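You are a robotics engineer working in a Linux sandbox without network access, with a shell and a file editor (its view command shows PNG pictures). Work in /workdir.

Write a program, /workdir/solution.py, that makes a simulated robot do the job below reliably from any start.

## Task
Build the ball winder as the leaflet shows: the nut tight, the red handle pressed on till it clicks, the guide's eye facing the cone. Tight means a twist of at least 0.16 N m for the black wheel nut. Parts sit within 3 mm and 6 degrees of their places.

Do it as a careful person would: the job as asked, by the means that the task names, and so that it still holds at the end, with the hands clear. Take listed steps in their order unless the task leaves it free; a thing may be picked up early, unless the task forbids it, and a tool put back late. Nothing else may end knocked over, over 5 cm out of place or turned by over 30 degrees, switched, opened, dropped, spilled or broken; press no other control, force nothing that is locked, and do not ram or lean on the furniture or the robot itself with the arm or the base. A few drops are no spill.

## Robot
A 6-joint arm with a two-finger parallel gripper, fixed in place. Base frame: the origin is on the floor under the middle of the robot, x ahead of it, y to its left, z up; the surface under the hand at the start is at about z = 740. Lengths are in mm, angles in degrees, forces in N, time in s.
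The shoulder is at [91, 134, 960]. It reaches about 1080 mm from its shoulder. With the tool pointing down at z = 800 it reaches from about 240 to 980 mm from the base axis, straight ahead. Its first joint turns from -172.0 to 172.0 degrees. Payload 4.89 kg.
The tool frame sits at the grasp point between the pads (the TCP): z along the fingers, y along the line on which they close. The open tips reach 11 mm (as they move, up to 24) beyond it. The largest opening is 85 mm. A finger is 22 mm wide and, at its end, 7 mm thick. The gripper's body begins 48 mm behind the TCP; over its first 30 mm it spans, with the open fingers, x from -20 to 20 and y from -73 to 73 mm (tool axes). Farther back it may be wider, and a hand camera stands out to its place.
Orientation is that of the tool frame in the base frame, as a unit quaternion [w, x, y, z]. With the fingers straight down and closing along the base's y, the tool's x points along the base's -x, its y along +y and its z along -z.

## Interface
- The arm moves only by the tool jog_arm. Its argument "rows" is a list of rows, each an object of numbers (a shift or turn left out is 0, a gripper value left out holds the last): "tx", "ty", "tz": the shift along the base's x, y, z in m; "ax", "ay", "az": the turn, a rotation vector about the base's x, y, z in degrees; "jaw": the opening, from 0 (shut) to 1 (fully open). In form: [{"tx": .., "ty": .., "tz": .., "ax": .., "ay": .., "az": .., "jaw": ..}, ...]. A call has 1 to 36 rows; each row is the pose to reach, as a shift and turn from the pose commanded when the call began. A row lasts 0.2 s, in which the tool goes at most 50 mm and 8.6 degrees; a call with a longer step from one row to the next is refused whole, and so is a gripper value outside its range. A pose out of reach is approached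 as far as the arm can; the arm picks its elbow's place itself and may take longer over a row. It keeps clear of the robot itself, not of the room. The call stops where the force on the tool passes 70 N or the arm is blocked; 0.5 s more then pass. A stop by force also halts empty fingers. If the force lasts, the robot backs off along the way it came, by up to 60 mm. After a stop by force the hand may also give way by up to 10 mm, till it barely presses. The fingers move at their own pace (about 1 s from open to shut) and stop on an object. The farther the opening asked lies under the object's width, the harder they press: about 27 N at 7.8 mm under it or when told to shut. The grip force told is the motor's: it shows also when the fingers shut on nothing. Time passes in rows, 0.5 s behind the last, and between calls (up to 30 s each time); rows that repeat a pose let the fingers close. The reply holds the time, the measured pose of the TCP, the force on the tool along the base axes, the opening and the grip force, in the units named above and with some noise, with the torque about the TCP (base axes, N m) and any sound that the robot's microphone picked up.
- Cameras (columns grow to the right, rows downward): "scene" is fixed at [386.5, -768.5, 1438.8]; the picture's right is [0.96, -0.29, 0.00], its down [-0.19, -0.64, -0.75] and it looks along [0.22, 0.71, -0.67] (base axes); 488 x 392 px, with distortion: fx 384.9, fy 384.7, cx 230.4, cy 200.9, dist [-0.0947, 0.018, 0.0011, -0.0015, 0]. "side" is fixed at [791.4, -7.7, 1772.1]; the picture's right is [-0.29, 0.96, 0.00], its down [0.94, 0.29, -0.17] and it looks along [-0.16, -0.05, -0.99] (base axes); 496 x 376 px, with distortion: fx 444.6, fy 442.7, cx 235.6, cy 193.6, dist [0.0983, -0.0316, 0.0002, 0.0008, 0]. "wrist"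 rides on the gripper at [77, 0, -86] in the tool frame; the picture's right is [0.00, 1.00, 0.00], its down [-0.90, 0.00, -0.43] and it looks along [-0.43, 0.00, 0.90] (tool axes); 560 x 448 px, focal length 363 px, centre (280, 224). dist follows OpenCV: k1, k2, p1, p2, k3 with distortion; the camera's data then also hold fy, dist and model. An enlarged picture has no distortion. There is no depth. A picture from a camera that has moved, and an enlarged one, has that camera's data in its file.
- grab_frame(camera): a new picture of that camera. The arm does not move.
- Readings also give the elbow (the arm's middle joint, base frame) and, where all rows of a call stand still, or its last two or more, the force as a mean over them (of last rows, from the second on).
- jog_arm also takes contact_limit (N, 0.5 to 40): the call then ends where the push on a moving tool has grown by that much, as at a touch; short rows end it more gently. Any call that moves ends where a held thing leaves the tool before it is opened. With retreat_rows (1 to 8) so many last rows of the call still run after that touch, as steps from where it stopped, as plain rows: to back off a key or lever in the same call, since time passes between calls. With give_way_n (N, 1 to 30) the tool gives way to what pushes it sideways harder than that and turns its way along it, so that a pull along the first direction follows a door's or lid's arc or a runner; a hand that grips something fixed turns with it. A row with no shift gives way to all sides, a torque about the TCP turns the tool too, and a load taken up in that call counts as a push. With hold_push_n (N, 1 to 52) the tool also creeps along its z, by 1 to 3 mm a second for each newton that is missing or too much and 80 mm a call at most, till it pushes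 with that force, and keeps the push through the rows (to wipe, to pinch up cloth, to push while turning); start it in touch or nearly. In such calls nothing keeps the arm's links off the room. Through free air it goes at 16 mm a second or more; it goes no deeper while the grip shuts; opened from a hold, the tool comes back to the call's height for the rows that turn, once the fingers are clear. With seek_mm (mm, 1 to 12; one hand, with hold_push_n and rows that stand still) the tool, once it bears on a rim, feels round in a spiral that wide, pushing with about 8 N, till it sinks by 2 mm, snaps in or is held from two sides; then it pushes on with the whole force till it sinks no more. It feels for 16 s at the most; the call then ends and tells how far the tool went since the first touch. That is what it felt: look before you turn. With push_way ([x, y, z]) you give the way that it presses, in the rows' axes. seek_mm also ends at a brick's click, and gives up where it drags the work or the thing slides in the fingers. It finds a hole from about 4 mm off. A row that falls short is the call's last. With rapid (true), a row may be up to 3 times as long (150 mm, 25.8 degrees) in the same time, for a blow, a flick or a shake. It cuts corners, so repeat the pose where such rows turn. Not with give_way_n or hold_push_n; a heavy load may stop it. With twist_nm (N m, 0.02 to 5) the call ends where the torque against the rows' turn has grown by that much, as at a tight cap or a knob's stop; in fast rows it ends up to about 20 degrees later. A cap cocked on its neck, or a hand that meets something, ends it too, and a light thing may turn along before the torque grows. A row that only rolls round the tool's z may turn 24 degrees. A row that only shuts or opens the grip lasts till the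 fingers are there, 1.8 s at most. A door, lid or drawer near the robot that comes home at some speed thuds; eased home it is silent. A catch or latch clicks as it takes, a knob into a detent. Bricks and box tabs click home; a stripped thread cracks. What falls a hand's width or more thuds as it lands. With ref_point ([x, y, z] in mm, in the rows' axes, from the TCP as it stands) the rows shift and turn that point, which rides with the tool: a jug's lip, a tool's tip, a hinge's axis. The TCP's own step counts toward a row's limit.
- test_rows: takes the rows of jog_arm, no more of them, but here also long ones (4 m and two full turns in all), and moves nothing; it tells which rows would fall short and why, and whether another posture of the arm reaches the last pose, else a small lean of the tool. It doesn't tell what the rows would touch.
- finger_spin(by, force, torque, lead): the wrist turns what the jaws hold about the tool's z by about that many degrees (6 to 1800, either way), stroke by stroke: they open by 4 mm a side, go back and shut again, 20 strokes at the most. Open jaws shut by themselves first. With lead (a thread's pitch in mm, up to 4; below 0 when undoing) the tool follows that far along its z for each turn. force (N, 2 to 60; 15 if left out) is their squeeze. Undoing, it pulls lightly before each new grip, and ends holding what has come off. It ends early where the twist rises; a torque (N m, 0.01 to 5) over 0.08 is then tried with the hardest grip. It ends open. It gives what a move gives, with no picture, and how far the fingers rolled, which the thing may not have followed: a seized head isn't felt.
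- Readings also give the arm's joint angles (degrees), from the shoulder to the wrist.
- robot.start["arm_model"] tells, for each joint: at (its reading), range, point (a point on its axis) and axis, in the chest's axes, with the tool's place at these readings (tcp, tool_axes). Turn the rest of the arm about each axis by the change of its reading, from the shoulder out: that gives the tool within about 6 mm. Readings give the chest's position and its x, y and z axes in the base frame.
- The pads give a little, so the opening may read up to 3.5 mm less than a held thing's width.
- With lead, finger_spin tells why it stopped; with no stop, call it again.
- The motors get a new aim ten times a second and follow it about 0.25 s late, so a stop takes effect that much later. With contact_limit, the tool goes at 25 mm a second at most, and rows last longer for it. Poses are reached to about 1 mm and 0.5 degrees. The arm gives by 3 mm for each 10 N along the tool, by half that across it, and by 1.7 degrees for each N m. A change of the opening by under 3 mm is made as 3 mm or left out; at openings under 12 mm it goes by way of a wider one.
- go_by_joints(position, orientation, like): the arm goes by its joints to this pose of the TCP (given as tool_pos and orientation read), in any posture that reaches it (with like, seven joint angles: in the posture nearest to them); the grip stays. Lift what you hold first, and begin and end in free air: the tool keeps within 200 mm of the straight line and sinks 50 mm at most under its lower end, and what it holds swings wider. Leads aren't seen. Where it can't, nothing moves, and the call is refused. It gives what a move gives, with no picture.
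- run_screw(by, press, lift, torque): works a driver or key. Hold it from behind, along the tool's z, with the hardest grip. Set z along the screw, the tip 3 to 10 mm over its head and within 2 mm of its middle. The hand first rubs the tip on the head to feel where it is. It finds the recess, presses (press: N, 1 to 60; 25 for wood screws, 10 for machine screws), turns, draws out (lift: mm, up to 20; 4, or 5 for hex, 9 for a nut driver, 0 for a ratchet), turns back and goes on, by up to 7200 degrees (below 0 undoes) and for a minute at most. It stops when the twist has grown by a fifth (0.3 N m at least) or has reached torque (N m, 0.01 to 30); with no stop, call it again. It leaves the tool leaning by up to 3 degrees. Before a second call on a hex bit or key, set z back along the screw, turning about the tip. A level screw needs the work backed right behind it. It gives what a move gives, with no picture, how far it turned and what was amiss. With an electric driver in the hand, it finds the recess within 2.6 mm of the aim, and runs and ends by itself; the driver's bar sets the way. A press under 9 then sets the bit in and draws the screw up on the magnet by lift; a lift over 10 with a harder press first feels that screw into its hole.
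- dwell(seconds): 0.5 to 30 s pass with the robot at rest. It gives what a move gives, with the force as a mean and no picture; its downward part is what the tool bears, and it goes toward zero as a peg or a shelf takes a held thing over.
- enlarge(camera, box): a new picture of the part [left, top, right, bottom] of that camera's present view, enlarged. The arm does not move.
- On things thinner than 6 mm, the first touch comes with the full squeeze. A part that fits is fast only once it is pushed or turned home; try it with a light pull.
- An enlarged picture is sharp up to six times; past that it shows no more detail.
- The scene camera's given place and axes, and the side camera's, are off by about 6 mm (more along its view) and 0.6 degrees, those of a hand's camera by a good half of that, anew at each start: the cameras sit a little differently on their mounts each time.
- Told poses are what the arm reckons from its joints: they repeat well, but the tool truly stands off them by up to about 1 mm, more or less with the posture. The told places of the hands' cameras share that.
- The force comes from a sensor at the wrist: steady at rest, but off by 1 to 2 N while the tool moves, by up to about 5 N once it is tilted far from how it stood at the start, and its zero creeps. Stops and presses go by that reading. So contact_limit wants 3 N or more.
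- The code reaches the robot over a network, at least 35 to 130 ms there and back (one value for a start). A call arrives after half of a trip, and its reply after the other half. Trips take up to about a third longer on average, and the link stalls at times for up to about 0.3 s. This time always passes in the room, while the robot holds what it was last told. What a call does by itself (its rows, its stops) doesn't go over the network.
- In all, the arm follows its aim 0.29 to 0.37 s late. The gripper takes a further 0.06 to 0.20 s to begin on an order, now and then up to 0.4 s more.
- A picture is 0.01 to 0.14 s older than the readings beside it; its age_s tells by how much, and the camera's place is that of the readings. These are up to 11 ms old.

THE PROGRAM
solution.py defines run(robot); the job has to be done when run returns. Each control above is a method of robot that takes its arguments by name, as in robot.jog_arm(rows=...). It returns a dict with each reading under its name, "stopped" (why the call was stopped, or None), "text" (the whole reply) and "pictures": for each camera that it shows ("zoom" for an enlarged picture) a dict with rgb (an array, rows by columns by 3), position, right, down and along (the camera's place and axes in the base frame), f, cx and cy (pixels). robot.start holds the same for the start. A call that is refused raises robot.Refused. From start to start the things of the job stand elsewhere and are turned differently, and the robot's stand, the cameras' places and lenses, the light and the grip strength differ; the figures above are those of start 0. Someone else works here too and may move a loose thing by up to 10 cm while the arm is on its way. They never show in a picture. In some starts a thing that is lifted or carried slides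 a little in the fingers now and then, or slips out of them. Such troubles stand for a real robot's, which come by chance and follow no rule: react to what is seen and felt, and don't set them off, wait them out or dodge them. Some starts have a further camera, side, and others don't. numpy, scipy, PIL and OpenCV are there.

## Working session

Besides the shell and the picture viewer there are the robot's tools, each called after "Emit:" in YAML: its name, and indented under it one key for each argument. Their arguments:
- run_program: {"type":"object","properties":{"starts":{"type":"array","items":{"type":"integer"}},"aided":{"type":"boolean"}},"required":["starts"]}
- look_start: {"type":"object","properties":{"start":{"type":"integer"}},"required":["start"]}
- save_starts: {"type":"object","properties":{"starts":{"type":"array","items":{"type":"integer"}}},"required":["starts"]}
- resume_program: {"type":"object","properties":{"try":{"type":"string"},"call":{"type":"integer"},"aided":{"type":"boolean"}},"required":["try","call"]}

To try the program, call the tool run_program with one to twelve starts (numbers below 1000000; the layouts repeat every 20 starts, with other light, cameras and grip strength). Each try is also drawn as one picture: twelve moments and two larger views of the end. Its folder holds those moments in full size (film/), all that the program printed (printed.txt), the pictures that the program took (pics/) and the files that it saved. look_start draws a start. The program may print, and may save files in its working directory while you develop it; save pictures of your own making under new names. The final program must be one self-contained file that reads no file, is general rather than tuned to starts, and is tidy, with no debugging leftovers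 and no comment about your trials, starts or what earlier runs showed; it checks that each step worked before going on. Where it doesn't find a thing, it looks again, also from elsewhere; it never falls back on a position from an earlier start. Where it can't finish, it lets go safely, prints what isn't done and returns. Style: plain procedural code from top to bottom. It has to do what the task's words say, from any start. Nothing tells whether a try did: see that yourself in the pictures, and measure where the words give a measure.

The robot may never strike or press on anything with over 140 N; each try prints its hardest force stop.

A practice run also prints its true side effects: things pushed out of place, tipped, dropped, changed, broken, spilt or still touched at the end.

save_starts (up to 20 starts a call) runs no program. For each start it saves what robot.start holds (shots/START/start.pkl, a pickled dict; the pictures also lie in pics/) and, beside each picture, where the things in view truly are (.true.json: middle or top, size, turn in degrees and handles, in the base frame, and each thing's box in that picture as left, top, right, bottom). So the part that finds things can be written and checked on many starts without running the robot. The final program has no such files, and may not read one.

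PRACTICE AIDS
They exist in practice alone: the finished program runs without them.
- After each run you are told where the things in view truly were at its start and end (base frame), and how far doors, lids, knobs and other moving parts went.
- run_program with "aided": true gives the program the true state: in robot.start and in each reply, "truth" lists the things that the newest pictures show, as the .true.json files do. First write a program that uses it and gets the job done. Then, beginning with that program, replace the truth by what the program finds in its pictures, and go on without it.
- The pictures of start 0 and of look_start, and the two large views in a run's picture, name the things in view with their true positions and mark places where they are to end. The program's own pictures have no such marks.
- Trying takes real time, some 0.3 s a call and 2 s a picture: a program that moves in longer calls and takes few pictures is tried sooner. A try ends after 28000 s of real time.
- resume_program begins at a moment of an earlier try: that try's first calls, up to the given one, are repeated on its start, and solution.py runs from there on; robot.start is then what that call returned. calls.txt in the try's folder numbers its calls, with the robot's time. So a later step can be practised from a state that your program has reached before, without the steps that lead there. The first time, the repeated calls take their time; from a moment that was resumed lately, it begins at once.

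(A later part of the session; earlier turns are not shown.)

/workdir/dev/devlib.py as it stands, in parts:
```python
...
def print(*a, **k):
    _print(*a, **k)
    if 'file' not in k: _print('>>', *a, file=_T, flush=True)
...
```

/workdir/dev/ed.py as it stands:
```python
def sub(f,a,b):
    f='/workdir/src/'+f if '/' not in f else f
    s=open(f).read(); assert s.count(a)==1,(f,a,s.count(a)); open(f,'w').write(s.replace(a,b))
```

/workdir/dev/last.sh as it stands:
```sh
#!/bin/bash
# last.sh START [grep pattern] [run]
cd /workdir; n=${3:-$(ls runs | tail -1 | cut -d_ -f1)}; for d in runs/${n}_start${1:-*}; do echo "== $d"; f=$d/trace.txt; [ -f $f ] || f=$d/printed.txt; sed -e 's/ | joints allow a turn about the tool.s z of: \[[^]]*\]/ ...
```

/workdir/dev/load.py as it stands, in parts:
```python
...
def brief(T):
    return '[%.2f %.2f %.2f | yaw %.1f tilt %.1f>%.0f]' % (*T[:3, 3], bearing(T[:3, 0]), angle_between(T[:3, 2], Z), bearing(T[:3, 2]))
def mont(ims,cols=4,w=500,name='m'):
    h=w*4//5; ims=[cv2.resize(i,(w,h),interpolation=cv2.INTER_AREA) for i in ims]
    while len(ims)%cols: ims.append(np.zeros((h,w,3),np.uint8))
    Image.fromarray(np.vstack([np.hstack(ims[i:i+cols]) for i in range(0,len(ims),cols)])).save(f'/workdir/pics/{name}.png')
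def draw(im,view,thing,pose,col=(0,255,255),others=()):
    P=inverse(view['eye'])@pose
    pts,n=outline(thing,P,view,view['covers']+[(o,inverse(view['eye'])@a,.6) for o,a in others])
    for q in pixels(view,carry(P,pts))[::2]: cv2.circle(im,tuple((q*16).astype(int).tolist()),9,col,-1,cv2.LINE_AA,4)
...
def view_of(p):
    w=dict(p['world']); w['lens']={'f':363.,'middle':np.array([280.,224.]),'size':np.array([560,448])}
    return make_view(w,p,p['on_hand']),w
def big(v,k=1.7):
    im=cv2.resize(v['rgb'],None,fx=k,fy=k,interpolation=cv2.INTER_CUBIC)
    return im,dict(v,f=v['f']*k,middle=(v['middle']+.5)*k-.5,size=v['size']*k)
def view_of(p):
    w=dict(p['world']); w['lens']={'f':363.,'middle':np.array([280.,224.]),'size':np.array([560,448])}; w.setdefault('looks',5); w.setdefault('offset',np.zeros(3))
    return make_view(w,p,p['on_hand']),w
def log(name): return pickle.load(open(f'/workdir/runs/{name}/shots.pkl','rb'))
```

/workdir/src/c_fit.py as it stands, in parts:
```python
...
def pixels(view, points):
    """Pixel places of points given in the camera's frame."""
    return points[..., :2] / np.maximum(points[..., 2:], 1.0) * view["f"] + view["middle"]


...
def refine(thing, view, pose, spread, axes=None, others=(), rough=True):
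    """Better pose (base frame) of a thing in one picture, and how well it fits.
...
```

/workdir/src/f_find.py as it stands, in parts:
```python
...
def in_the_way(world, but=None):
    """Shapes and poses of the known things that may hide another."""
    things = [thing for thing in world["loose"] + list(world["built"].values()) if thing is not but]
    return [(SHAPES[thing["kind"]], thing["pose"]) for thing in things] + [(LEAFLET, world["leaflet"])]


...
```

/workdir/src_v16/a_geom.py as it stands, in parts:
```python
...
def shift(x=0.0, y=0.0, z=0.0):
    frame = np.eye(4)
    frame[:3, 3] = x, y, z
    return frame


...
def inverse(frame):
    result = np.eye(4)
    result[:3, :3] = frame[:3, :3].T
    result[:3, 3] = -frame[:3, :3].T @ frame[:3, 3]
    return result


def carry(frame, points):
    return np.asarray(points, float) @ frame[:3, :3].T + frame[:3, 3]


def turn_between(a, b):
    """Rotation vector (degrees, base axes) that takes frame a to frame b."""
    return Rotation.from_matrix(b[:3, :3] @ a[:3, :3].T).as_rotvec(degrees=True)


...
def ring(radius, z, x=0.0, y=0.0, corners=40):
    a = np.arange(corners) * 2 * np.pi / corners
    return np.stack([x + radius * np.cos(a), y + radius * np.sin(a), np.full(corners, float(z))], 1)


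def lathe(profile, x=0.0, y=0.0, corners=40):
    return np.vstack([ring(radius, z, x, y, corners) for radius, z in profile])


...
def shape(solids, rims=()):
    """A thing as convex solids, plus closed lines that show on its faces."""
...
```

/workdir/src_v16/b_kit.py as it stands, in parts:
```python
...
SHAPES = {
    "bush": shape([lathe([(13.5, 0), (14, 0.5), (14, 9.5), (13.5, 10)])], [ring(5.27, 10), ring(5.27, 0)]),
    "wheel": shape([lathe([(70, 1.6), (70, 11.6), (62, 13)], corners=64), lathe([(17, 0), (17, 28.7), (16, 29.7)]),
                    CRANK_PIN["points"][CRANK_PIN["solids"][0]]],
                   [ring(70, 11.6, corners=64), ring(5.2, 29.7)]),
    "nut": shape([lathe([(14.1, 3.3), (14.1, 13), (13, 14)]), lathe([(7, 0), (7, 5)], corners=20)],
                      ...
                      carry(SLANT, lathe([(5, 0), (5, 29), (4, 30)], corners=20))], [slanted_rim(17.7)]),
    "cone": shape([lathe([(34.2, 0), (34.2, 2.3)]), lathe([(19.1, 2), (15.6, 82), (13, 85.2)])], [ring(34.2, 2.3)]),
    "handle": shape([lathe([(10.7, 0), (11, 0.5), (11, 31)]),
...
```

```bash
cd /workdir; for r in 014 015 016; do dev/last.sh '*' 'PLAN|down|seek|==' $r | awk '/==/{n=$2} /PLAN/{k=$2" "$5} / down | seek /{print k, n, $0}' ; done | grep -v "set down" | sed 's/runs\///' | sort | awk '{printf "%s\n", substr($0,1,130)}' | grep -E "^(cone|guide|handle)"
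```

```text
cone -15 014_start2  down [0.06 -0.56 0.15 | yaw -0.3 tilt 0.1>19] ft_force: [1.9, 0.8, 0.5] | width: 35.6 | stopped in row 20: to
cone -15 015_start11  down [-0.41 0.05 0.42 | yaw 0.3 tilt 0.1>-45] F: [0.4, 2.1, 0.2] | row 19: touch #54
cone -15 015_start3  down [0.24 0.13 0.47 | yaw -0.0 tilt 0.4>-130] F: [-0.4, 0.3, -1.1] | row 19: touch #48
cone -15 015_start4  down [-0.41 -0.15 -0.15 | yaw 0.0 tilt 0.1>118] F: [1.0, 0.3, 0.7] | row 20: touch #53
cone -15 015_start5  down [-0.06 -0.66 30.48 | yaw 0.0 tilt 0.4>124] F: [1.8, -0.5, 1.9] | row 7: touch #66
cone -15 015_start5  down [-0.12 -0.05 30.68 | yaw 0.0 tilt 0.2>-25] F: [1.5, 0.8, 0.8] | row 10: touch #64
cone -15 015_start5  down [0.17 -0.53 30.65 | yaw 0.0 tilt 0.2>41] F: [1.2, -0.6, 0.1] | row 7: touch #68
cone -15 015_start5  seek [-1.43 -3.21 22.92 | yaw 0.1 tilt 0.9>-7] F: [1.2, 0.1, 2.8] | mean force: [1.75, 1.36, 7.14] | the tool
cone -15 015_start5  seek [-1.84 -1.60 21.23 | yaw -0.1 tilt 0.4>108] F: [1.1, 0.8, 2.0] | mean force: [1.65, 1.35, 6.57] | the to
cone -15 015_start5  seek [0.52 -2.20 1.54 | yaw 0.3 tilt 0.1>20] F: [-1.5, 1.7, 8.3] | mean force: [2.51, 1.12, 7.35] | the tool 
cone -15 015_start9  down [-0.30 -0.21 0.46 | yaw 0.1 tilt 0.1>-17] F: [-0.7, 1.2, 0.2] | row 19: touch #49
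cone -15 016_start12  down [-0.08 -0.58 0.28 | yaw 0.0 tilt 0.2>-18] F: [-1.9, -1.1, 2.7] | row 20: touch #52
cone -15 016_start14  down [-0.11 -0.63 0.37 | yaw 0.1 tilt 0.3>108] F: [0.6, 0.7, 0.9] | row 20: touch #51
cone -15 016_start17  down [-0.43 -0.12 0.35 | yaw 0.1 tilt 0.2>71] F: [-2.2, -0.8, 3.6] | row 20: touch #51
cone 15 014_start0  down [0.41 -0.59 0.02 | yaw 0.2 tilt 0.4>102] ft_force: [1.7, 0.5, 0.2] | width: 35.2 | stopped in row 20: tou
cone 15 014_start1  down [-0.18 -0.33 -0.25 | yaw -0.2 tilt 0.2>116] ft_force: [0.0, 0.2, 1.7] | width: 35.1 | stopped in row 20: 
cone 15 015_start10  down [-0.26 -0.24 0.33 | yaw -0.1 tilt 0.3>70] F: [1.8, 0.3, 0.2] | row 18: touch #49
cone 15 015_start6  down [-0.52 -0.33 0.06 | yaw -0.1 tilt 0.1>-143] F: [-0.5, -0.1, 1.5] | row 19: touch #53
cone 15 015_start7  down [0.06 0.05 0.05 | yaw -0.0 tilt 0.1>-37] F: [-1.0, -0.1, 0.1] | row 20: touch #57
cone 15 015_start8  down [-0.48 -0.36 0.40 | yaw -0.1 tilt 0.1>-111] F: [-0.2, 2.3, 2.6] | row 20: touch #50
cone 15 016_start13  down [-0.48 0.22 2.13 | yaw -0.0 tilt 0.2>-15] F: [1.4, 0.1, 1.4] | row 19: touch #50
cone 15 016_start15  down [-0.08 -0.52 -0.01 | yaw -0.0 tilt 0.2>75] F: [0.0, 1.0, 0.3] | row 20: touch #48
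cone 15 016_start16  down [0.09 -0.53 0.36 | yaw 0.1 tilt 0.3>94] F: [0.4, 0.1, 0.5] | row 19: touch #48
cone 15 016_start18  down [-0.36 0.15 0.31 | yaw 0.0 tilt 0.0>131] F: [0.0, -0.1, 2.3] | row 19: touch #53
cone 15 016_start19  down [-0.01 -0.63 0.15 | yaw 0.1 tilt 0.1>167] F: [0.6, -2.1, 1.1] | row 20: touch #91
guide -30 014_start0  down [0.80 -0.23 13.84 | yaw 0.0 tilt 0.0>-55] ft_force: [0.1, 1.3, -0.8] | width: 17.9 | stopped in row 10:
guide -30 014_start0  seek [0.40 0.14 1.71 | yaw 0.2 tilt 0.6>-3] ft_force: [-0.3, -0.4, 0.5] | mean force: [-0.57, 1.55, 5.69] | 
guide -30 014_start1  down [-0.83 0.46 -0.15 | yaw 0.2 tilt 0.0>-52] ft_force: [0.8, -1.7, 1.6] | width: 18.0 | stopped in row 14:
guide -30 014_start2  down [-0.46 -0.24 12.06 | yaw 0.2 tilt 0.4>41] ft_force: [3.1, -1.1, 0.7] | width: 18.2 | stopped in row 11:
guide -30 014_start2  seek [-0.97 0.94 -1.07 | yaw -0.6 tilt 1.7>107] ft_force: [4.6, -0.8, 0.6] | mean force: [2.02, -1.66, 6.72]
guide -30 015_start10  down [-0.46 0.19 0.09 | yaw 0.0 tilt 0.2>-22] F: [2.3, 0.2, 0.0] | row 13: touch #57
guide -30 015_start11  down [-0.10 0.07 0.05 | yaw -0.1 tilt 0.1>133] F: [0.9, 2.2, 0.1] | row 14: touch #67
guide -30 015_start3  down [-0.33 -0.67 0.07 | yaw 0.0 tilt 0.3>104] F: [0.0, 0.1, -2.5] | row 14: touch #56
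guide -30 015_start5  down [-0.16 0.21 0.47 | yaw -0.0 tilt 0.3>-13] F: [2.8, 1.0, 1.4] | row 13: touch #82
guide -30 015_start7  down [-0.40 -0.05 0.17 | yaw 0.3 tilt 0.3>-18] F: [-0.9, -0.1, 1.3] | row 14: touch #65
guide -30 015_start8  down [-0.63 -0.29 -0.06 | yaw 0.1 tilt 0.3>41] F: [-2.3, 1.5, 3.0] | row 14: touch #58
guide -30 015_start9  down [-0.29 0.20 0.10 | yaw 0.0 tilt 0.2>-7] F: [0.6, -0.3, 1.0] | row 14: touch #57
guide -30 016_start12  down [-0.76 0.32 -0.32 | yaw 0.0 tilt 0.2>5] F: [-1.4, -2.6, 4.0] | row 14: touch #60
guide -30 016_start13  down [-1.00 0.39 -0.30 | yaw -0.0 tilt 0.6>-41] F: [0.5, -2.0, 1.7] | row 14: touch #64
guide -30 016_start15  down [-0.82 0.01 12.27 | yaw -0.3 tilt 0.2>-106] F: [1.2, -0.6, -0.2] | row 11: touch #56
guide -30 016_start15  seek [-1.39 0.11 -0.14 | yaw -0.4 tilt 0.6>-14] F: [1.2, -0.3, -0.3] | mean force: [0.53, -1.26, 4.85] | th
guide -30 016_start17  down [-0.43 -0.36 -0.14 | yaw -0.0 tilt 0.4>96] F: [-1.0, -2.2, 3.3] | row 14: touch #59
guide -30 016_start18  down [0.18 -0.44 0.25 | yaw 0.1 tilt 0.1>96] F: [0.5, -0.3, 2.4] | row 14: touch #61
guide -30 016_start19  down [-0.97 -0.77 12.25 | yaw 0.2 tilt 0.2>60] F: [0.6, -1.4, 1.2] | row 11: touch #99
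guide -30 016_start19  seek [-3.40 0.51 0.22 | yaw -0.2 tilt 1.6>108] F: [1.9, -1.1, 1.9] | mean force: [0.89, -1.95, 8.55] | the 
guide -45 015_start6  down [0.11 -0.14 13.07 | yaw 0.1 tilt 0.2>157] F: [-2.5, 0.9, -0.1] | row 10: touch #64
guide -45 015_start6  seek [-0.58 0.78 -1.49 | yaw -1.2 tilt 2.0>156] F: [-2.2, 6.6, 6.3] | mean force: [-2.31, 1.46, 7.68] | the 
guide -60 016_start14  down [-0.44 -1.11 0.78 | yaw 0.2 tilt 0.3>71] F: [-0.7, 2.1, 2.8] | row 13: touch #59
guide -60 016_start16  down [-0.07 -0.88 0.33 | yaw -0.1 tilt 0.4>94] F: [0.8, -3.7, 2.5] | row 14: touch #56
handle -45 014_start0  down [0.05 0.63 0.96 | yaw -0.1 tilt 0.1>-38] ft_force: [-0.3, 0.5, 2.2] | width: 22.0 | stopped in row 17:
handle -45 014_start1  down [0.44 0.05 0.67 | yaw 0.0 tilt 0.2>-85] ft_force: [0.4, 0.4, -0.6] | width: 21.9 | stopped in row 17: 
handle -45 015_start10  down [0.49 0.29 0.53 | yaw -0.1 tilt 0.2>-109] F: [-1.9, 0.7, 3.2] | row 17: touch #53
handle -45 015_start11  down [0.38 0.84 0.60 | yaw 0.2 tilt 0.2>-142] F: [-1.9, -0.2, 2.3] | row 17: touch #63
handle -45 015_start3  down [0.18 0.62 0.55 | yaw 0.0 tilt 0.2>173] F: [-2.1, -1.7, 5.1] | row 17: touch #52
handle -45 015_start7  down [-0.09 -0.15 0.79 | yaw 0.1 tilt 0.2>-27] F: [-1.5, 0.0, 3.1] | row 17: touch #61
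handle -45 015_start8  down [0.14 0.37 0.52 | yaw -0.2 tilt 0.1>57] F: [-1.0, -4.4, -0.8] | row 17: touch #54
handle -45 015_start9  down [-0.00 0.24 0.81 | yaw 0.1 tilt 0.3>-106] F: [-1.1, -0.3, 0.4] | row 17: touch #53
handle -45 016_start12  down [-0.36 0.51 0.78 | yaw 0.2 tilt 0.4>-66] F: [0.0, 1.3, -0.3] | row 17: touch #56
handle -45 016_start13  down [-0.13 -0.08 0.51 | yaw 0.0 tilt 0.4>18] F: [0.3, -0.4, 3.3] | row 17: touch #60
handle -45 016_start15  down [0.10 0.49 0.85 | yaw -0.1 tilt 0.4>-86] F: [-0.8, -1.5, 1.7] | row 17: touch #52
handle -45 016_start16  down [0.19 0.57 0.75 | yaw 0.4 tilt 0.4>-113] F: [0.4, -2.4, 1.3] | row 17: touch #52
handle -45 016_start19  down [0.22 0.28 0.34 | yaw 0.2 tilt 0.3>15] F: [1.2, 3.2, 1.4] | row 17: touch #95
handle -60 015_start6  down [0.11 0.51 0.43 | yaw -0.1 tilt 0.1>152] F: [-1.4, 0.4, 1.6] | row 17: touch #57
handle -60 016_start14  down [-0.05 0.50 0.65 | yaw -0.1 tilt 0.1>-37] F: [-1.7, 0.8, 3.6] | row 17: touch #55
handle 45 014_start2  down [0.81 -0.02 19.03 | yaw -0.2 tilt 0.2>85] ft_force: [-2.1, -0.2, -0.1] | width: 22.4 | stopped in row 1
handle 45 014_start2  seek [0.43 2.76 0.30 | yaw 1.5 tilt 0.7>10] ft_force: [-1.8, -1.7, 7.1] | mean force: [-2.01, -1.87, 7.16] |
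handle 45 015_start5  down [-0.21 -0.00 13.57 | yaw -0.1 tilt 0.4>43] F: [-0.5, 0.2, 0.3] | row 12: touch #77
handle 45 015_start5  down [0.36 0.68 11.71 | yaw 0.1 tilt 0.3>-50] F: [-0.9, -1.1, 0.6] | row 11: touch #75
handle 45 015_start5  seek [-2.67 -3.04 -7.28 | yaw -0.2 tilt 0.8>44] F: [-0.5, -0.6, 2.2] | mean force: [-0.82, -0.6, 6.37] | the
handle 45 015_start5  seek [0.15 1.29 10.43 | yaw -1.0 tilt 0.4>-13] F: [-0.2, 3.2, 6.5] | mean force: [-0.62, -0.79, 7.56] | the 
handle 45 016_start18  down [0.07 -0.73 1.56 | yaw -0.1 tilt 0.1>-62] F: [0.1, 0.3, 2.3] | row 17: touch #57
handle 60 016_start17  down [0.02 0.09 1.38 | yaw 0.1 tilt 0.1>134] F: [5.7, 2.1, -1.1] | row 17: touch #55
```

```bash
cd /workdir; cat > dev/t_hand2.py <<'E'
exec(open('/workdir/dev/load.py').read())
import os
cases=[('015_start5',k) for k in (57,64,66,68)]
for r in sorted(os.listdir('/workdir/runs')):
    if 15<=int(r[:3])<=16:
        L=log(r); cases+=[(r,k) for k,p in enumerate(L) if p['tag'].startswith('check_grip') and p['world']['held']['kind']=='cone'][:1]
ims=[]
for r,k in cases:
    L=log(r); v,w=view_of(L[k]); held=w['held']; thing=SHAPES['cone']
    pose, axes = w["tool"] @ held["grip"], w["tool"] @ shift(z=15)
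    others = in_the_way(w) + [(BOARD, w["board"])]
    q0=refine(thing,v,pose,(.25,.3,.25,.2,.2,.2),axes,others,rough=False)[1]
    p,q=refine(thing,v,pose,(3,.5,3,2,4,2),axes,others)
    print(r,k,round(q0,2),round(q,2),brief(inverse(pose)@p), w['width'])
    if len(ims)<4:
        im=v['rgb'].copy(); draw(im,v,thing,pose,(255,0,0)); draw(im,v,thing,p); ims.append(im)
mont(ims,2,800)
E
python3 dev/t_hand2.py
```

```text
015_start5 57 0.09 0.79 [-0.04 8.24 -1.21 | yaw 0.9 tilt 9.8>-93] 34.8
015_start5 64 0.61 0.79 [-0.13 1.58 1.32 | yaw -0.4 tilt 0.1>65] 35.2
015_start5 66 0.74 0.81 [0.10 -1.24 -0.03 | yaw -0.5 tilt 3.7>93] 35.2
015_start5 68 0.8 0.82 [-0.09 0.10 -0.26 | yaw -0.5 tilt 1.9>89] 35.2
015_start10 49 0.81 0.89 [0.13 -0.01 -2.89 | yaw -0.3 tilt 0.6>122] 34.4
015_start11 54 0.88 0.86 [-0.15 0.82 1.05 | yaw -0.2 tilt 0.4>69] 35.2
015_start3 48 0.81 0.79 [-0.14 1.01 1.07 | yaw 0.8 tilt 0.7>108] 35.3
015_start4 53 0.8 0.81 [0.00 0.24 0.55 | yaw 0.4 tilt 1.0>86] 35.3
015_start5 56 0.19 0.76 [-0.59 8.88 1.20 | yaw 0.3 tilt 10.1>-85] 35.2
015_start6 53 0.96 0.94 [-0.02 0.32 0.45 | yaw -0.0 tilt 0.3>-82] 35.2
015_start7 57 0.94 0.97 [0.14 0.13 0.25 | yaw 1.2 tilt 0.2>-52] 35.1
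015_start8 50 0.98 0.97 [-0.09 0.15 -0.69 | yaw 0.2 tilt 0.0>-114] 35.2
015_start9 49 0.89 0.88 [0.01 0.74 1.01 | yaw -0.4 tilt 0.6>72] 35.1
016_start12 52 0.92 0.85 [-0.05 0.69 0.46 | yaw 0.5 tilt 0.7>105] 35.3
016_start13 50 0.88 0.95 [0.48 -0.37 -2.14 | yaw 0.1 tilt 1.1>157] 34.8
016_start14 51 0.88 0.85 [-0.37 0.95 1.50 | yaw 0.1 tilt 0.2>105] 35.5
016_start15 48 0.95 0.96 [0.21 0.17 0.22 | yaw 1.1 tilt 0.3>-108] 35.4
016_start16 48 0.95 0.94 [-0.07 0.36 -0.36 | yaw -1.0 tilt 0.7>-100] 35.2
016_start17 51 0.89 0.83 [0.02 0.42 0.57 | yaw -0.5 tilt 0.9>77] 35.2
016_start18 53 0.93 0.93 [-0.43 -0.10 0.21 | yaw -0.5 tilt 0.3>-50] 35.3
016_start19 91 0.9 0.9 [-0.09 -0.16 -0.01 | yaw 0.0 tilt 0.3>-100] 35.7
```

View /workdir/pics/m.png

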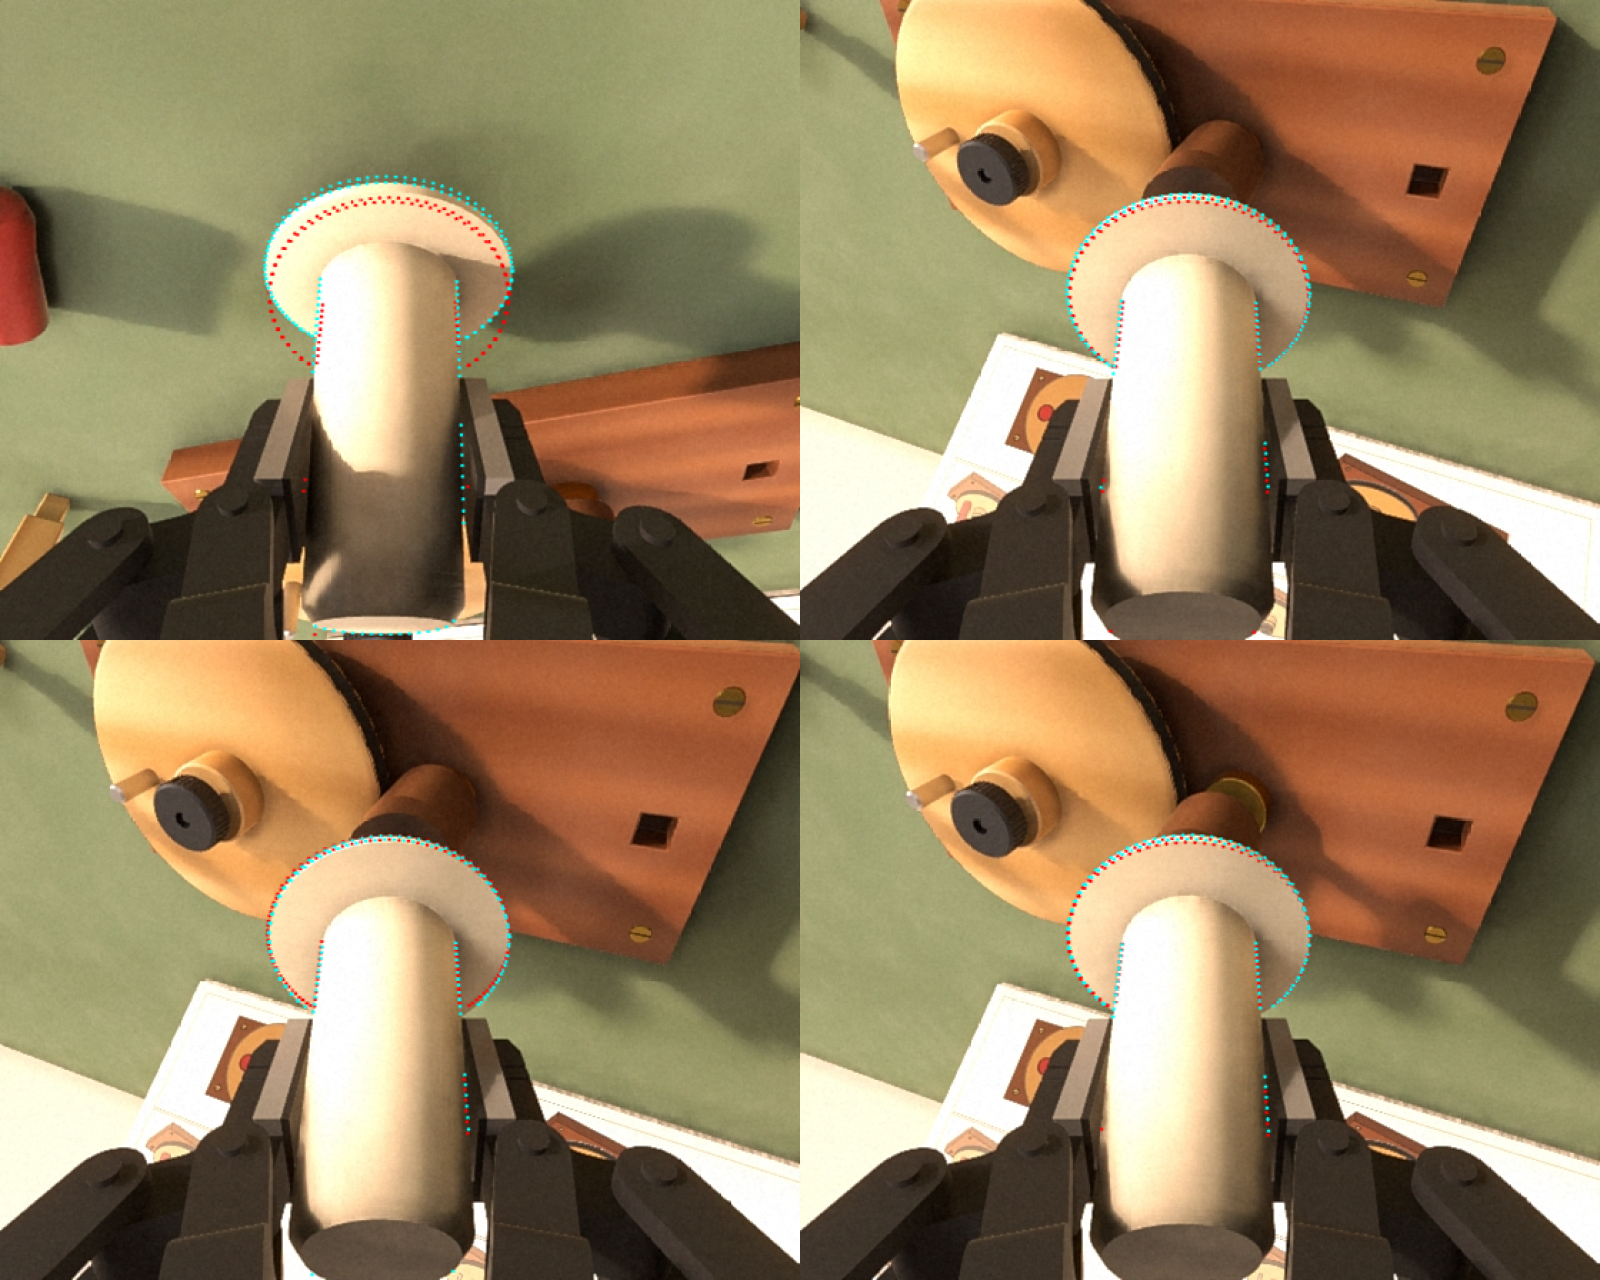

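```bash
cd /workdir; cat > dev/t_hand3.py <<'E'
exec(open('/workdir/dev/load.py').read())
thing=shape([lathe([(34.2, 0), (34.2, 2.3)]), lathe([(19.1, 2), (15.6, 82), (13, 85.2)])], [ring(34.2, 2.3),ring(13,85.2)])
ims=[]
for r,k in (('015_start3',48),('016_start14',51),('015_start8',50)):
    L=log(r); v,w=view_of(L[k]); held=w['held']
    pose=w["tool"] @ held["grip"]
    im,vb=big(v,2.5)
    plain=im.copy()
    draw(im,vb,thing,pose,(255,0,0))
    c=pixels(vb,carry(inverse(v['eye'])@pose,[[0,0,0],[0,0,85]]))
    for cc in c:
        x0=int(np.clip(cc[0]-320,0,im.shape[1]-640)); y0=int(np.clip(cc[1]-300,0,im.shape[0]-512))
        ims.append(im[y0:y0+512,x0:x0+640])
mont(ims,2,640)
E
python3 dev/t_hand3.py; cat dev/shapefit.py | head -60
```

```text
exec(open('/workdir/dev/load.py').read())
import inspect,re
src=open('/workdir/src/c_fit.py').read(); i=src.index('def outline'); j=src.index('def contrast')
exec(src[i:j].replace('def outline','def outline2').replace('return points[seen], normal[seen]','return first[index][seen], second[index][seen], share[seen], normal[seen]'))
def collect(kind,runs):
    out=[]
    for r in runs:
        for d in sorted(glob.glob(f'/workdir/runs/{r}')):
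            L=pickle.load(open(d+'/shots.pkl','rb'))
            for n,p in enumerate(L):
                if not p['on_hand'] or not re.match('look_again|misfit',p['tag']): continue
                v,w=view_of(p)
                for t in w['loose']+list(w['built'].values()):
                    if t['kind']!=kind: continue
                    c=pixels(v,carry(inverse(v['eye'])@t['pose'],SHAPES[kind]['middle']))
                    a=carry(inverse(v['eye'])@t['pose'],SHAPES[kind]['middle'])
                    if abs(c-v['size']/2).max()<90 and 60<a[2]<330:
                        oth=in_the_way(w,t)+[(BOARD,w['board'])]
                        pose,q=refine(SHAPES[kind],v,t['pose'],(2.5,2.5,0,0,0,3 if kind in('guide','spindle') or abs(t['pose'][2,2])<.5 else 0),others=oth)
                        if q>.55: out.append((v,pose,oth,f'{d[14:]}#{n}',q))
    return out
def fit(build,x0,data,yaw=True,prior=1.5):
    keys=list(x0); x=np.array([x0[k] for k in keys],float); P=[np.zeros(4) for _ in data]
    def pose(k,p): 
        T=data[k][1]; A=shift(*T[:3,3]); return inverse(data[k][0]['eye'])@A@shift(*p[:3])@turn(p[3]*Z)@inverse(A)@T
    for reach in (1.5,1.2,1,.8,.6,.5,.5):
        th=shape(*build(dict(zip(keys,x)))); ths=[np.vstack(sum(map(list,build(dict(zip(keys,x+.01*u)))),[])) for u in np.eye(len(x))]
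        N=len(x)+4*len(data); H=np.zeros((N,N)); g=np.zeros(N); Q=[]
        for k,(v,T,oth,name,q) in enumerate(data):
            cov=v['covers']+[(o,inverse(v['eye'])@a,.6) for o,a in oth]
            a,b,s,n=outline2(th,pose(k,P[k]),v,cov)
            f=lambda pts,p: pixels(v,carry(pose(k,p),pts[a]*(1-s)+pts[b]*s))
            pl=f(th['points'],P[k]); mm=carry(pose(k,P[k]),th['middle'])[2]/v['f']
            off,w=nearest_edges(v,pl,n,max(reach/mm,1.5)); r=off*mm
            J=np.array([((f(t,P[k])-pl)*n).sum(1)*mm/.01 for t in ths]+[((f(th['points'],P[k]+.01*u)-pl)*n).sum(1)*mm/.01 for u in np.eye(4)]).T
            W=w/((reach/2.5)**2+r**2)*40/len(r); idx=list(range(len(x)))+list(range(len(x)+4*k,len(x)+4*k+4))
            H[np.ix_(idx,idx)]+=(J.T*W)@J; g[idx]+=(J.T*W)@r; Q.append(np.mean((w>.15)&(abs(r)<max(.4,mm))))
        sp=np.concatenate([np.full(len(x),prior)]+[[3,3,.3,3 if yaw else .001]]*len(data)); cur=np.concatenate([x-[x0[k] for k in keys]]+P)
        d=np.linalg.solve(H+np.diag(sp**-2.),g-cur/sp**2); x=x+d[:len(x)]; P=[p+d[len(x)+4*k:len(x)+4*k+4] for k,p in enumerate(P)]
    print({k:round(float(v),2) for k,v in zip(keys,x)}); print(' before',np.array([d[4] for d in data])); print(' after ',np.array(Q)); print(' dz',np.array(P)[:,2].mean())
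R=sys.argv[2:] or ['013*','014*']
for kind in sys.argv[1].split(','):
    D=collect(kind,R); print(kind,len(D))
    if kind=='guide':
        fit(lambda x:([block(-x['q'],x['q'],-x['q'],x['q'],0,15),block(-x['w'],x['w'],-x['w'],x['w'],x['h0'],x['h1']),carry(shift(z=x['c'])@turn(90*Y),np.vstack([ring(x['R']+x['t']*np.cos(a),x['t']*np.sin(a),corners=28) for a in np.radians([-90,-45,0,45,90])]))],[]),dict(q=6,w=8.9,h0=14.1,h1=83,c=96.5,R=11.8,t=2.9),D)
    if kind=='spindle':
        def b(x):
            top=ring(x['r'],0); top[:,2]=x['h']-top[:,0]*np.tan(np.radians(20)); F=shift(x['o'],0,x['h'])@turn(Y*20)
            return [np.vstack([ring(x['r0'],x['z0']),top]),carry(F,lathe([(x['p'],0),(x['p'],x['l']-1),(x['p']-1,x['l'])],corners=20))],[top]
        fit(b,dict(r=17.7,r0=17.7,z0=0,h=42,o=0,p=5,l=30),D)
    if kind=='cone':
        fit(lambda x:([lathe([(x['R'],0),(x['R'],x['t'])]),lathe([(x['r0'],3),(x['r1'],x['h1']),(x['r2'],x['h'])])],[ring(x['R'],x['t'])]),dict(R=34,t=3,r0=19,r1=15.5,h1=82.3,r2=13.3,h=85.3),D,False)
    if kind=='nut':
        fit(lambda x:([lathe([(x['r'],x['z']),(x['r'],x['h1']),(x['r2'],x['h'])]),lathe([(7,0),(7,5)],corners=20)],[ring(x['b'],x['h'],corners=20),ring(x['r2'],x['h'])]),dict(r=14.1,z=3.3,h1=13,r2=13,h=14,b=3.3),D,False)
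    if kind=='wheel':
        fit(lambda x:([lathe([(x['R'],x['z']),(x['R'],x['t'])],corners=64),lathe([(x['r'],0),(x['r'],x['h']-1),(x['r']-1,x['h'])]),lathe([(x['p'],13),(x['p'],x['hp']-.7),(x['p']-.7,x['hp'])],x=x['e'],corners=16)],[ring(x['R2'],x['t'],corners=64),ring(x['b'],x['h'])]),dict(R=69.7,R2=69.6,z=3.3,t=13,r=17,h=30,p=3.9,hp=36,e=42,b=5.2),D)
    if kind=='bush':
        fit(lambda x:([lathe([(x['r']-.5,0),(x['r'],.5),(x['r'],x['h']-.5),(x['r']-.5,x['h'])])],[ring(x['b'],x['h']),ring(x['b'],0)]),dict(r=14,h=10,b=5.27),D,False)
```

View /workdir/pics/m.png

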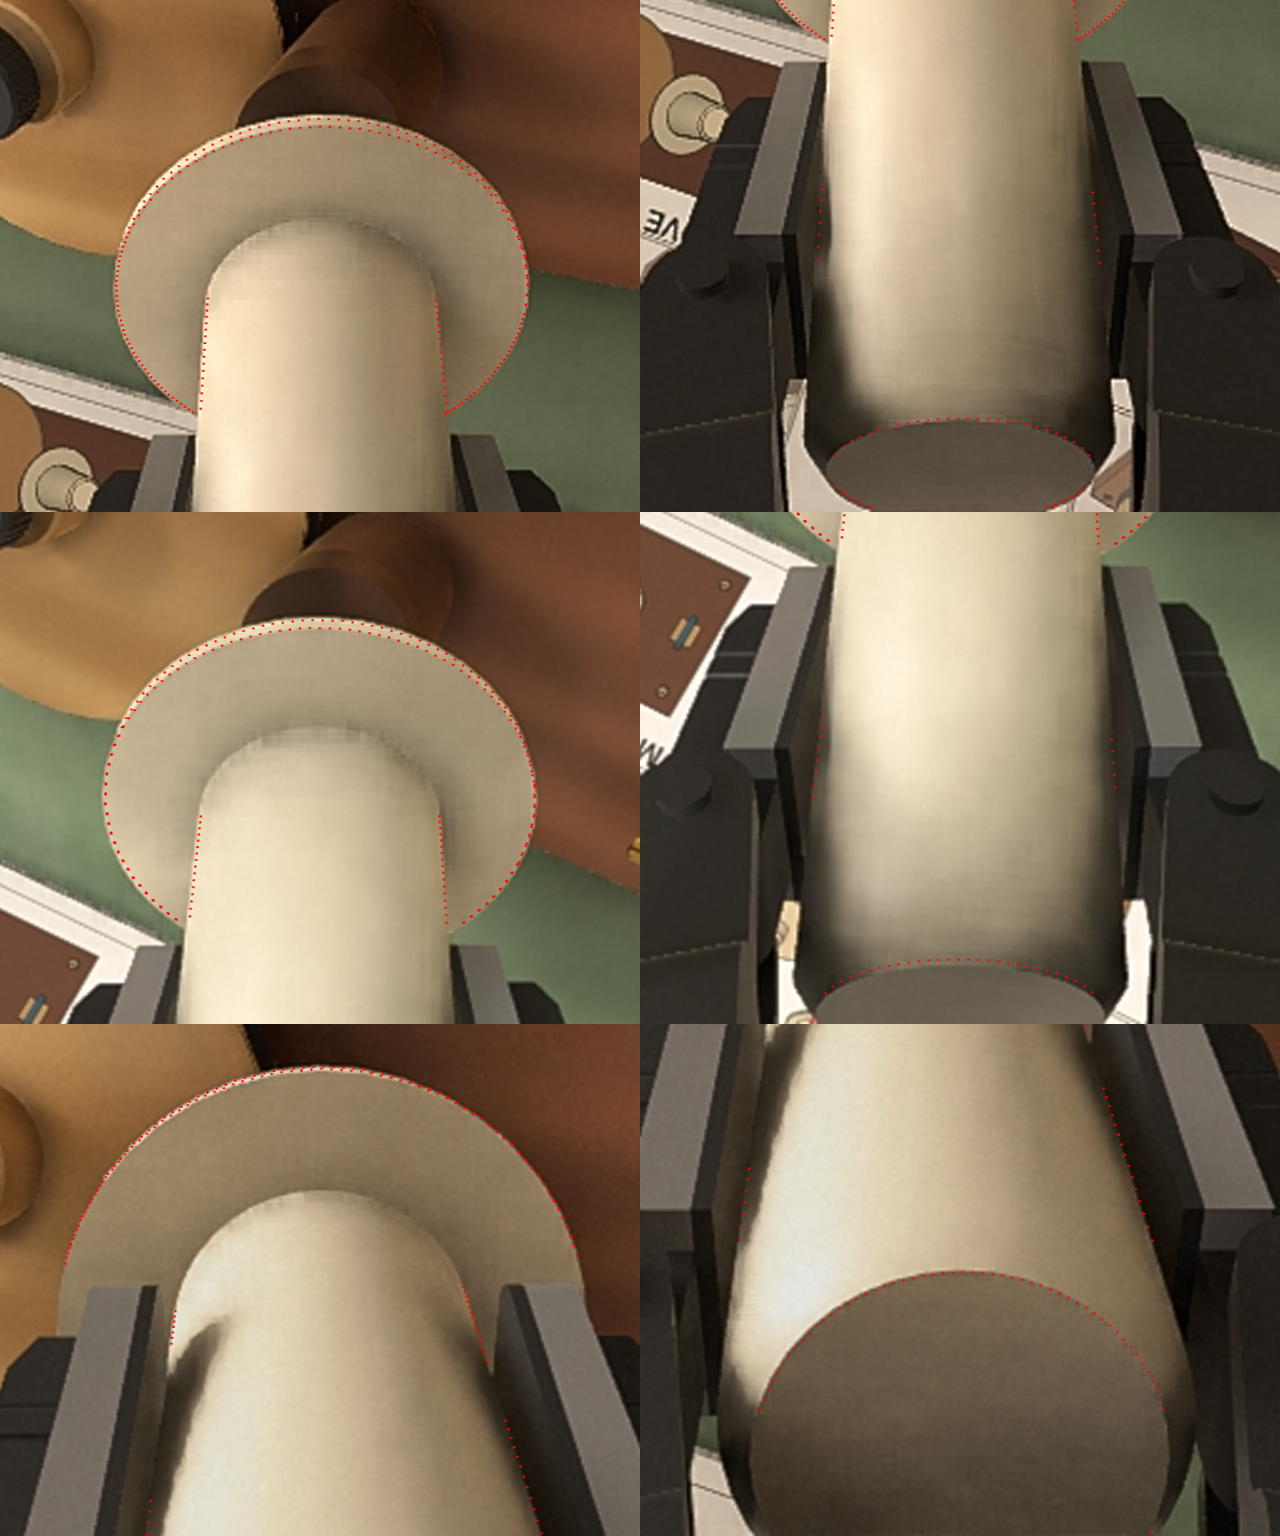

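```bash
cd /workdir; cat > dev/t_hand2.py <<'E'
exec(open('/workdir/dev/load.py').read())
import os
cases=[('015_start5',k) for k in (56,57,64,66,68)]
for r in sorted(os.listdir('/workdir/runs')):
    if 15<=int(r[:3])<=16 and r!='015_start5':
        L=log(r); cases+=[(r,k) for k,p in enumerate(L) if p['tag'].startswith('check_grip') and p['world']['held']['kind']=='cone'][:1]
V=[view_of(log(r)[k]) for r,k in cases]
for R,t,r2,h in ((34.2,2.3,13,85.2),(34.2,3,13,85.2),(34.2,3,13.2,85.6),(34.4,3,13,85.2)):
  thing=shape([lathe([(R, 0), (R, t)]), lathe([(19.1, 2), (15.6, 82), (r2, h)])], [ring(R, t),ring(r2,h)])
  print(R,t,r2,h); out=[]
  for (r,k),(v,w) in zip(cases,V):
    held=w['held']
    pose, axes = w["tool"] @ held["grip"], w["tool"] @ shift(z=15)
    others = in_the_way(w) + [(BOARD, w["board"])]
    q0=refine(thing,v,pose,(.25,.3,.25,.2,.2,.2),axes,others,rough=False)[1]
    p,q=refine(thing,v,pose,(3,.3,3,1,4,1),axes,others)
    d=inverse(held['grip']@shift())@inverse(w['tool'])@p
    line=[q0,q,*d[:3,3],*turn_between(np.eye(4),d)[:2]]
    if r=='015_start5': print('  ',k,np.array(line))
    else: out.append([np.sign(held['grip'][0,3])]+line)
  out=np.array(out)
  for s in (1,-1): print('  lean',-s,np.median(out[out[:,0]==s,1:],0),out[out[:,0]==s,1:].std(0))
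E
python3 dev/t_hand2.py
```

```text
34.2 2.3 13 85.2
   56 [ 0.18  0.8  -0.57  8.35  1.48 12.27  0.76]
   57 [ 0.1   0.86 -0.1   7.58 -1.32 12.26 -0.29]
   64 [ 0.71  0.8  -0.13  1.45  1.18 -0.51  0.15]
   66 [ 0.69  0.82  0.09 -1.19  0.01 -3.41 -0.05]
   68 [ 0.74  0.82 -0.09  0.01 -0.39 -2.1   0.14]
  lean -1 [ 0.87  0.84 -0.05  0.68  0.87 -0.61 -0.03] [0.04 0.04 0.11 0.22 0.38 0.29 0.09]
  lean 1 [ 0.94  0.95 -0.03  0.13  0.39  0.05 -0.  ] [0.12 0.02 0.24 0.22 1.18 0.32 0.35]
34.2 3 13 85.2
   56 [ 0.21  0.96 -0.56  8.51  1.14 13.31  0.74]
   57 [ 0.09  0.95 -0.05  7.79 -1.34 12.66 -0.33]
   64 [ 0.91  0.89 -0.13  1.3   0.55  0.18  0.12]
   66 [ 0.76  0.92  0.1  -1.39 -0.61 -2.82 -0.05]
   68 [ 0.82  0.91 -0.09 -0.17 -1.01 -1.48  0.14]
  lean -1 [ 0.91  0.92 -0.05  0.62  0.32 -0.04 -0.01] [0.03 0.03 0.11 0.21 0.19 0.09 0.06]
  lean 1 [ 0.94  0.96 -0.03  0.12  0.36  0.06  0.  ] [0.13 0.02 0.24 0.22 1.17 0.33 0.35]
34.2 3 13.2 85.6
   56 [ 0.21  0.97 -0.57  8.25  0.81 12.95  0.78]
   57 [ 0.09  0.96 -0.06  7.52 -1.82 12.55 -0.29]
   64 [ 0.91  0.9  -0.12  1.19  0.46 -0.11  0.14]
   66 [ 0.77  0.88  0.1  -1.46 -0.69 -3.07 -0.05]
   68 [ 0.81  0.89 -0.08 -0.24 -1.09 -1.75  0.14]
  lean -1 [ 0.92  0.91 -0.03  0.51  0.21 -0.24 -0.01] [0.03 0.03 0.1  0.23 0.35 0.24 0.08]
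  lean 1 [ 0.94  0.96 -0.01  0.1  -0.8   0.42  0.01] [0.13 0.02 0.24 0.23 1.25 0.3  0.36]
34.4 3 13 85.2
   56 [ 0.22  0.97 -0.58  8.36  0.94 13.69  0.73]
   57 [ 0.1   0.95 -0.07  7.6  -1.45 12.79 -0.31]
   64 [ 0.92  0.9  -0.13  0.96  0.13  0.54  0.13]
   66 [ 0.68  0.91  0.1  -1.74 -0.98 -2.56 -0.02]
   68 [ 0.79  0.92 -0.09 -0.51 -1.39 -1.2   0.15]
  lean -1 [ 0.91  0.92 -0.08  0.31  0.09  0.27 -0.02] [0.04 0.04 0.08 0.2  0.14 0.14 0.08]
  lean 1 [ 0.94  0.96 -0.06 -0.16  0.28 -0.08  0.02] [0.15 0.02 0.24 0.22 1.18 0.33 0.35]
```

```bash
cd /workdir; python3 - <<'E'
exec(open('dev/ed.py').read())
sub('b_kit.py','''    "cone": shape([lathe([(34.2, 0), (34.2, 2.3)]), lathe([(19.1, 2), (15.6, 82), (13, 85.2)])], [ring(34.2, 2.3)]),''','''    "cone": shape([lathe([(34.35, 0), (34.35, 3)]), lathe([(19.1, 2), (15.6, 82), (13, 85.2)])],
                  [ring(34.35, 3), ring(13, 85.2)]),''')
E
cat > dev/t_hand3.py <<'E'
exec(open('/workdir/dev/load.py').read())
ims=[]
for r,k in (('016_start14',47),('016_start12',48),('016_start13',56),('015_start11',63),('016_start16',56),('015_start10',57)):
    L=log(r); v,w=view_of(L[k]); held=w['held']; thing=SHAPES[held['kind']]
    pose=w["tool"] @ held["grip"]
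    im,vb=big(v,1.6)
    draw(im,vb,thing,pose,(0,255,255))
    cc=pixels(vb,carry(inverse(v['eye'])@pose,thing['middle']))
    x0=int(np.clip(cc[0]-320,0,im.shape[1]-640)); y0=int(np.clip(cc[1]-256,0,im.shape[0]-512))
    ims.append(im[y0:y0+512,x0:x0+640])
mont(ims,2,640)
E
python3 dev/t_hand3.py
```

```text
(no output)
```

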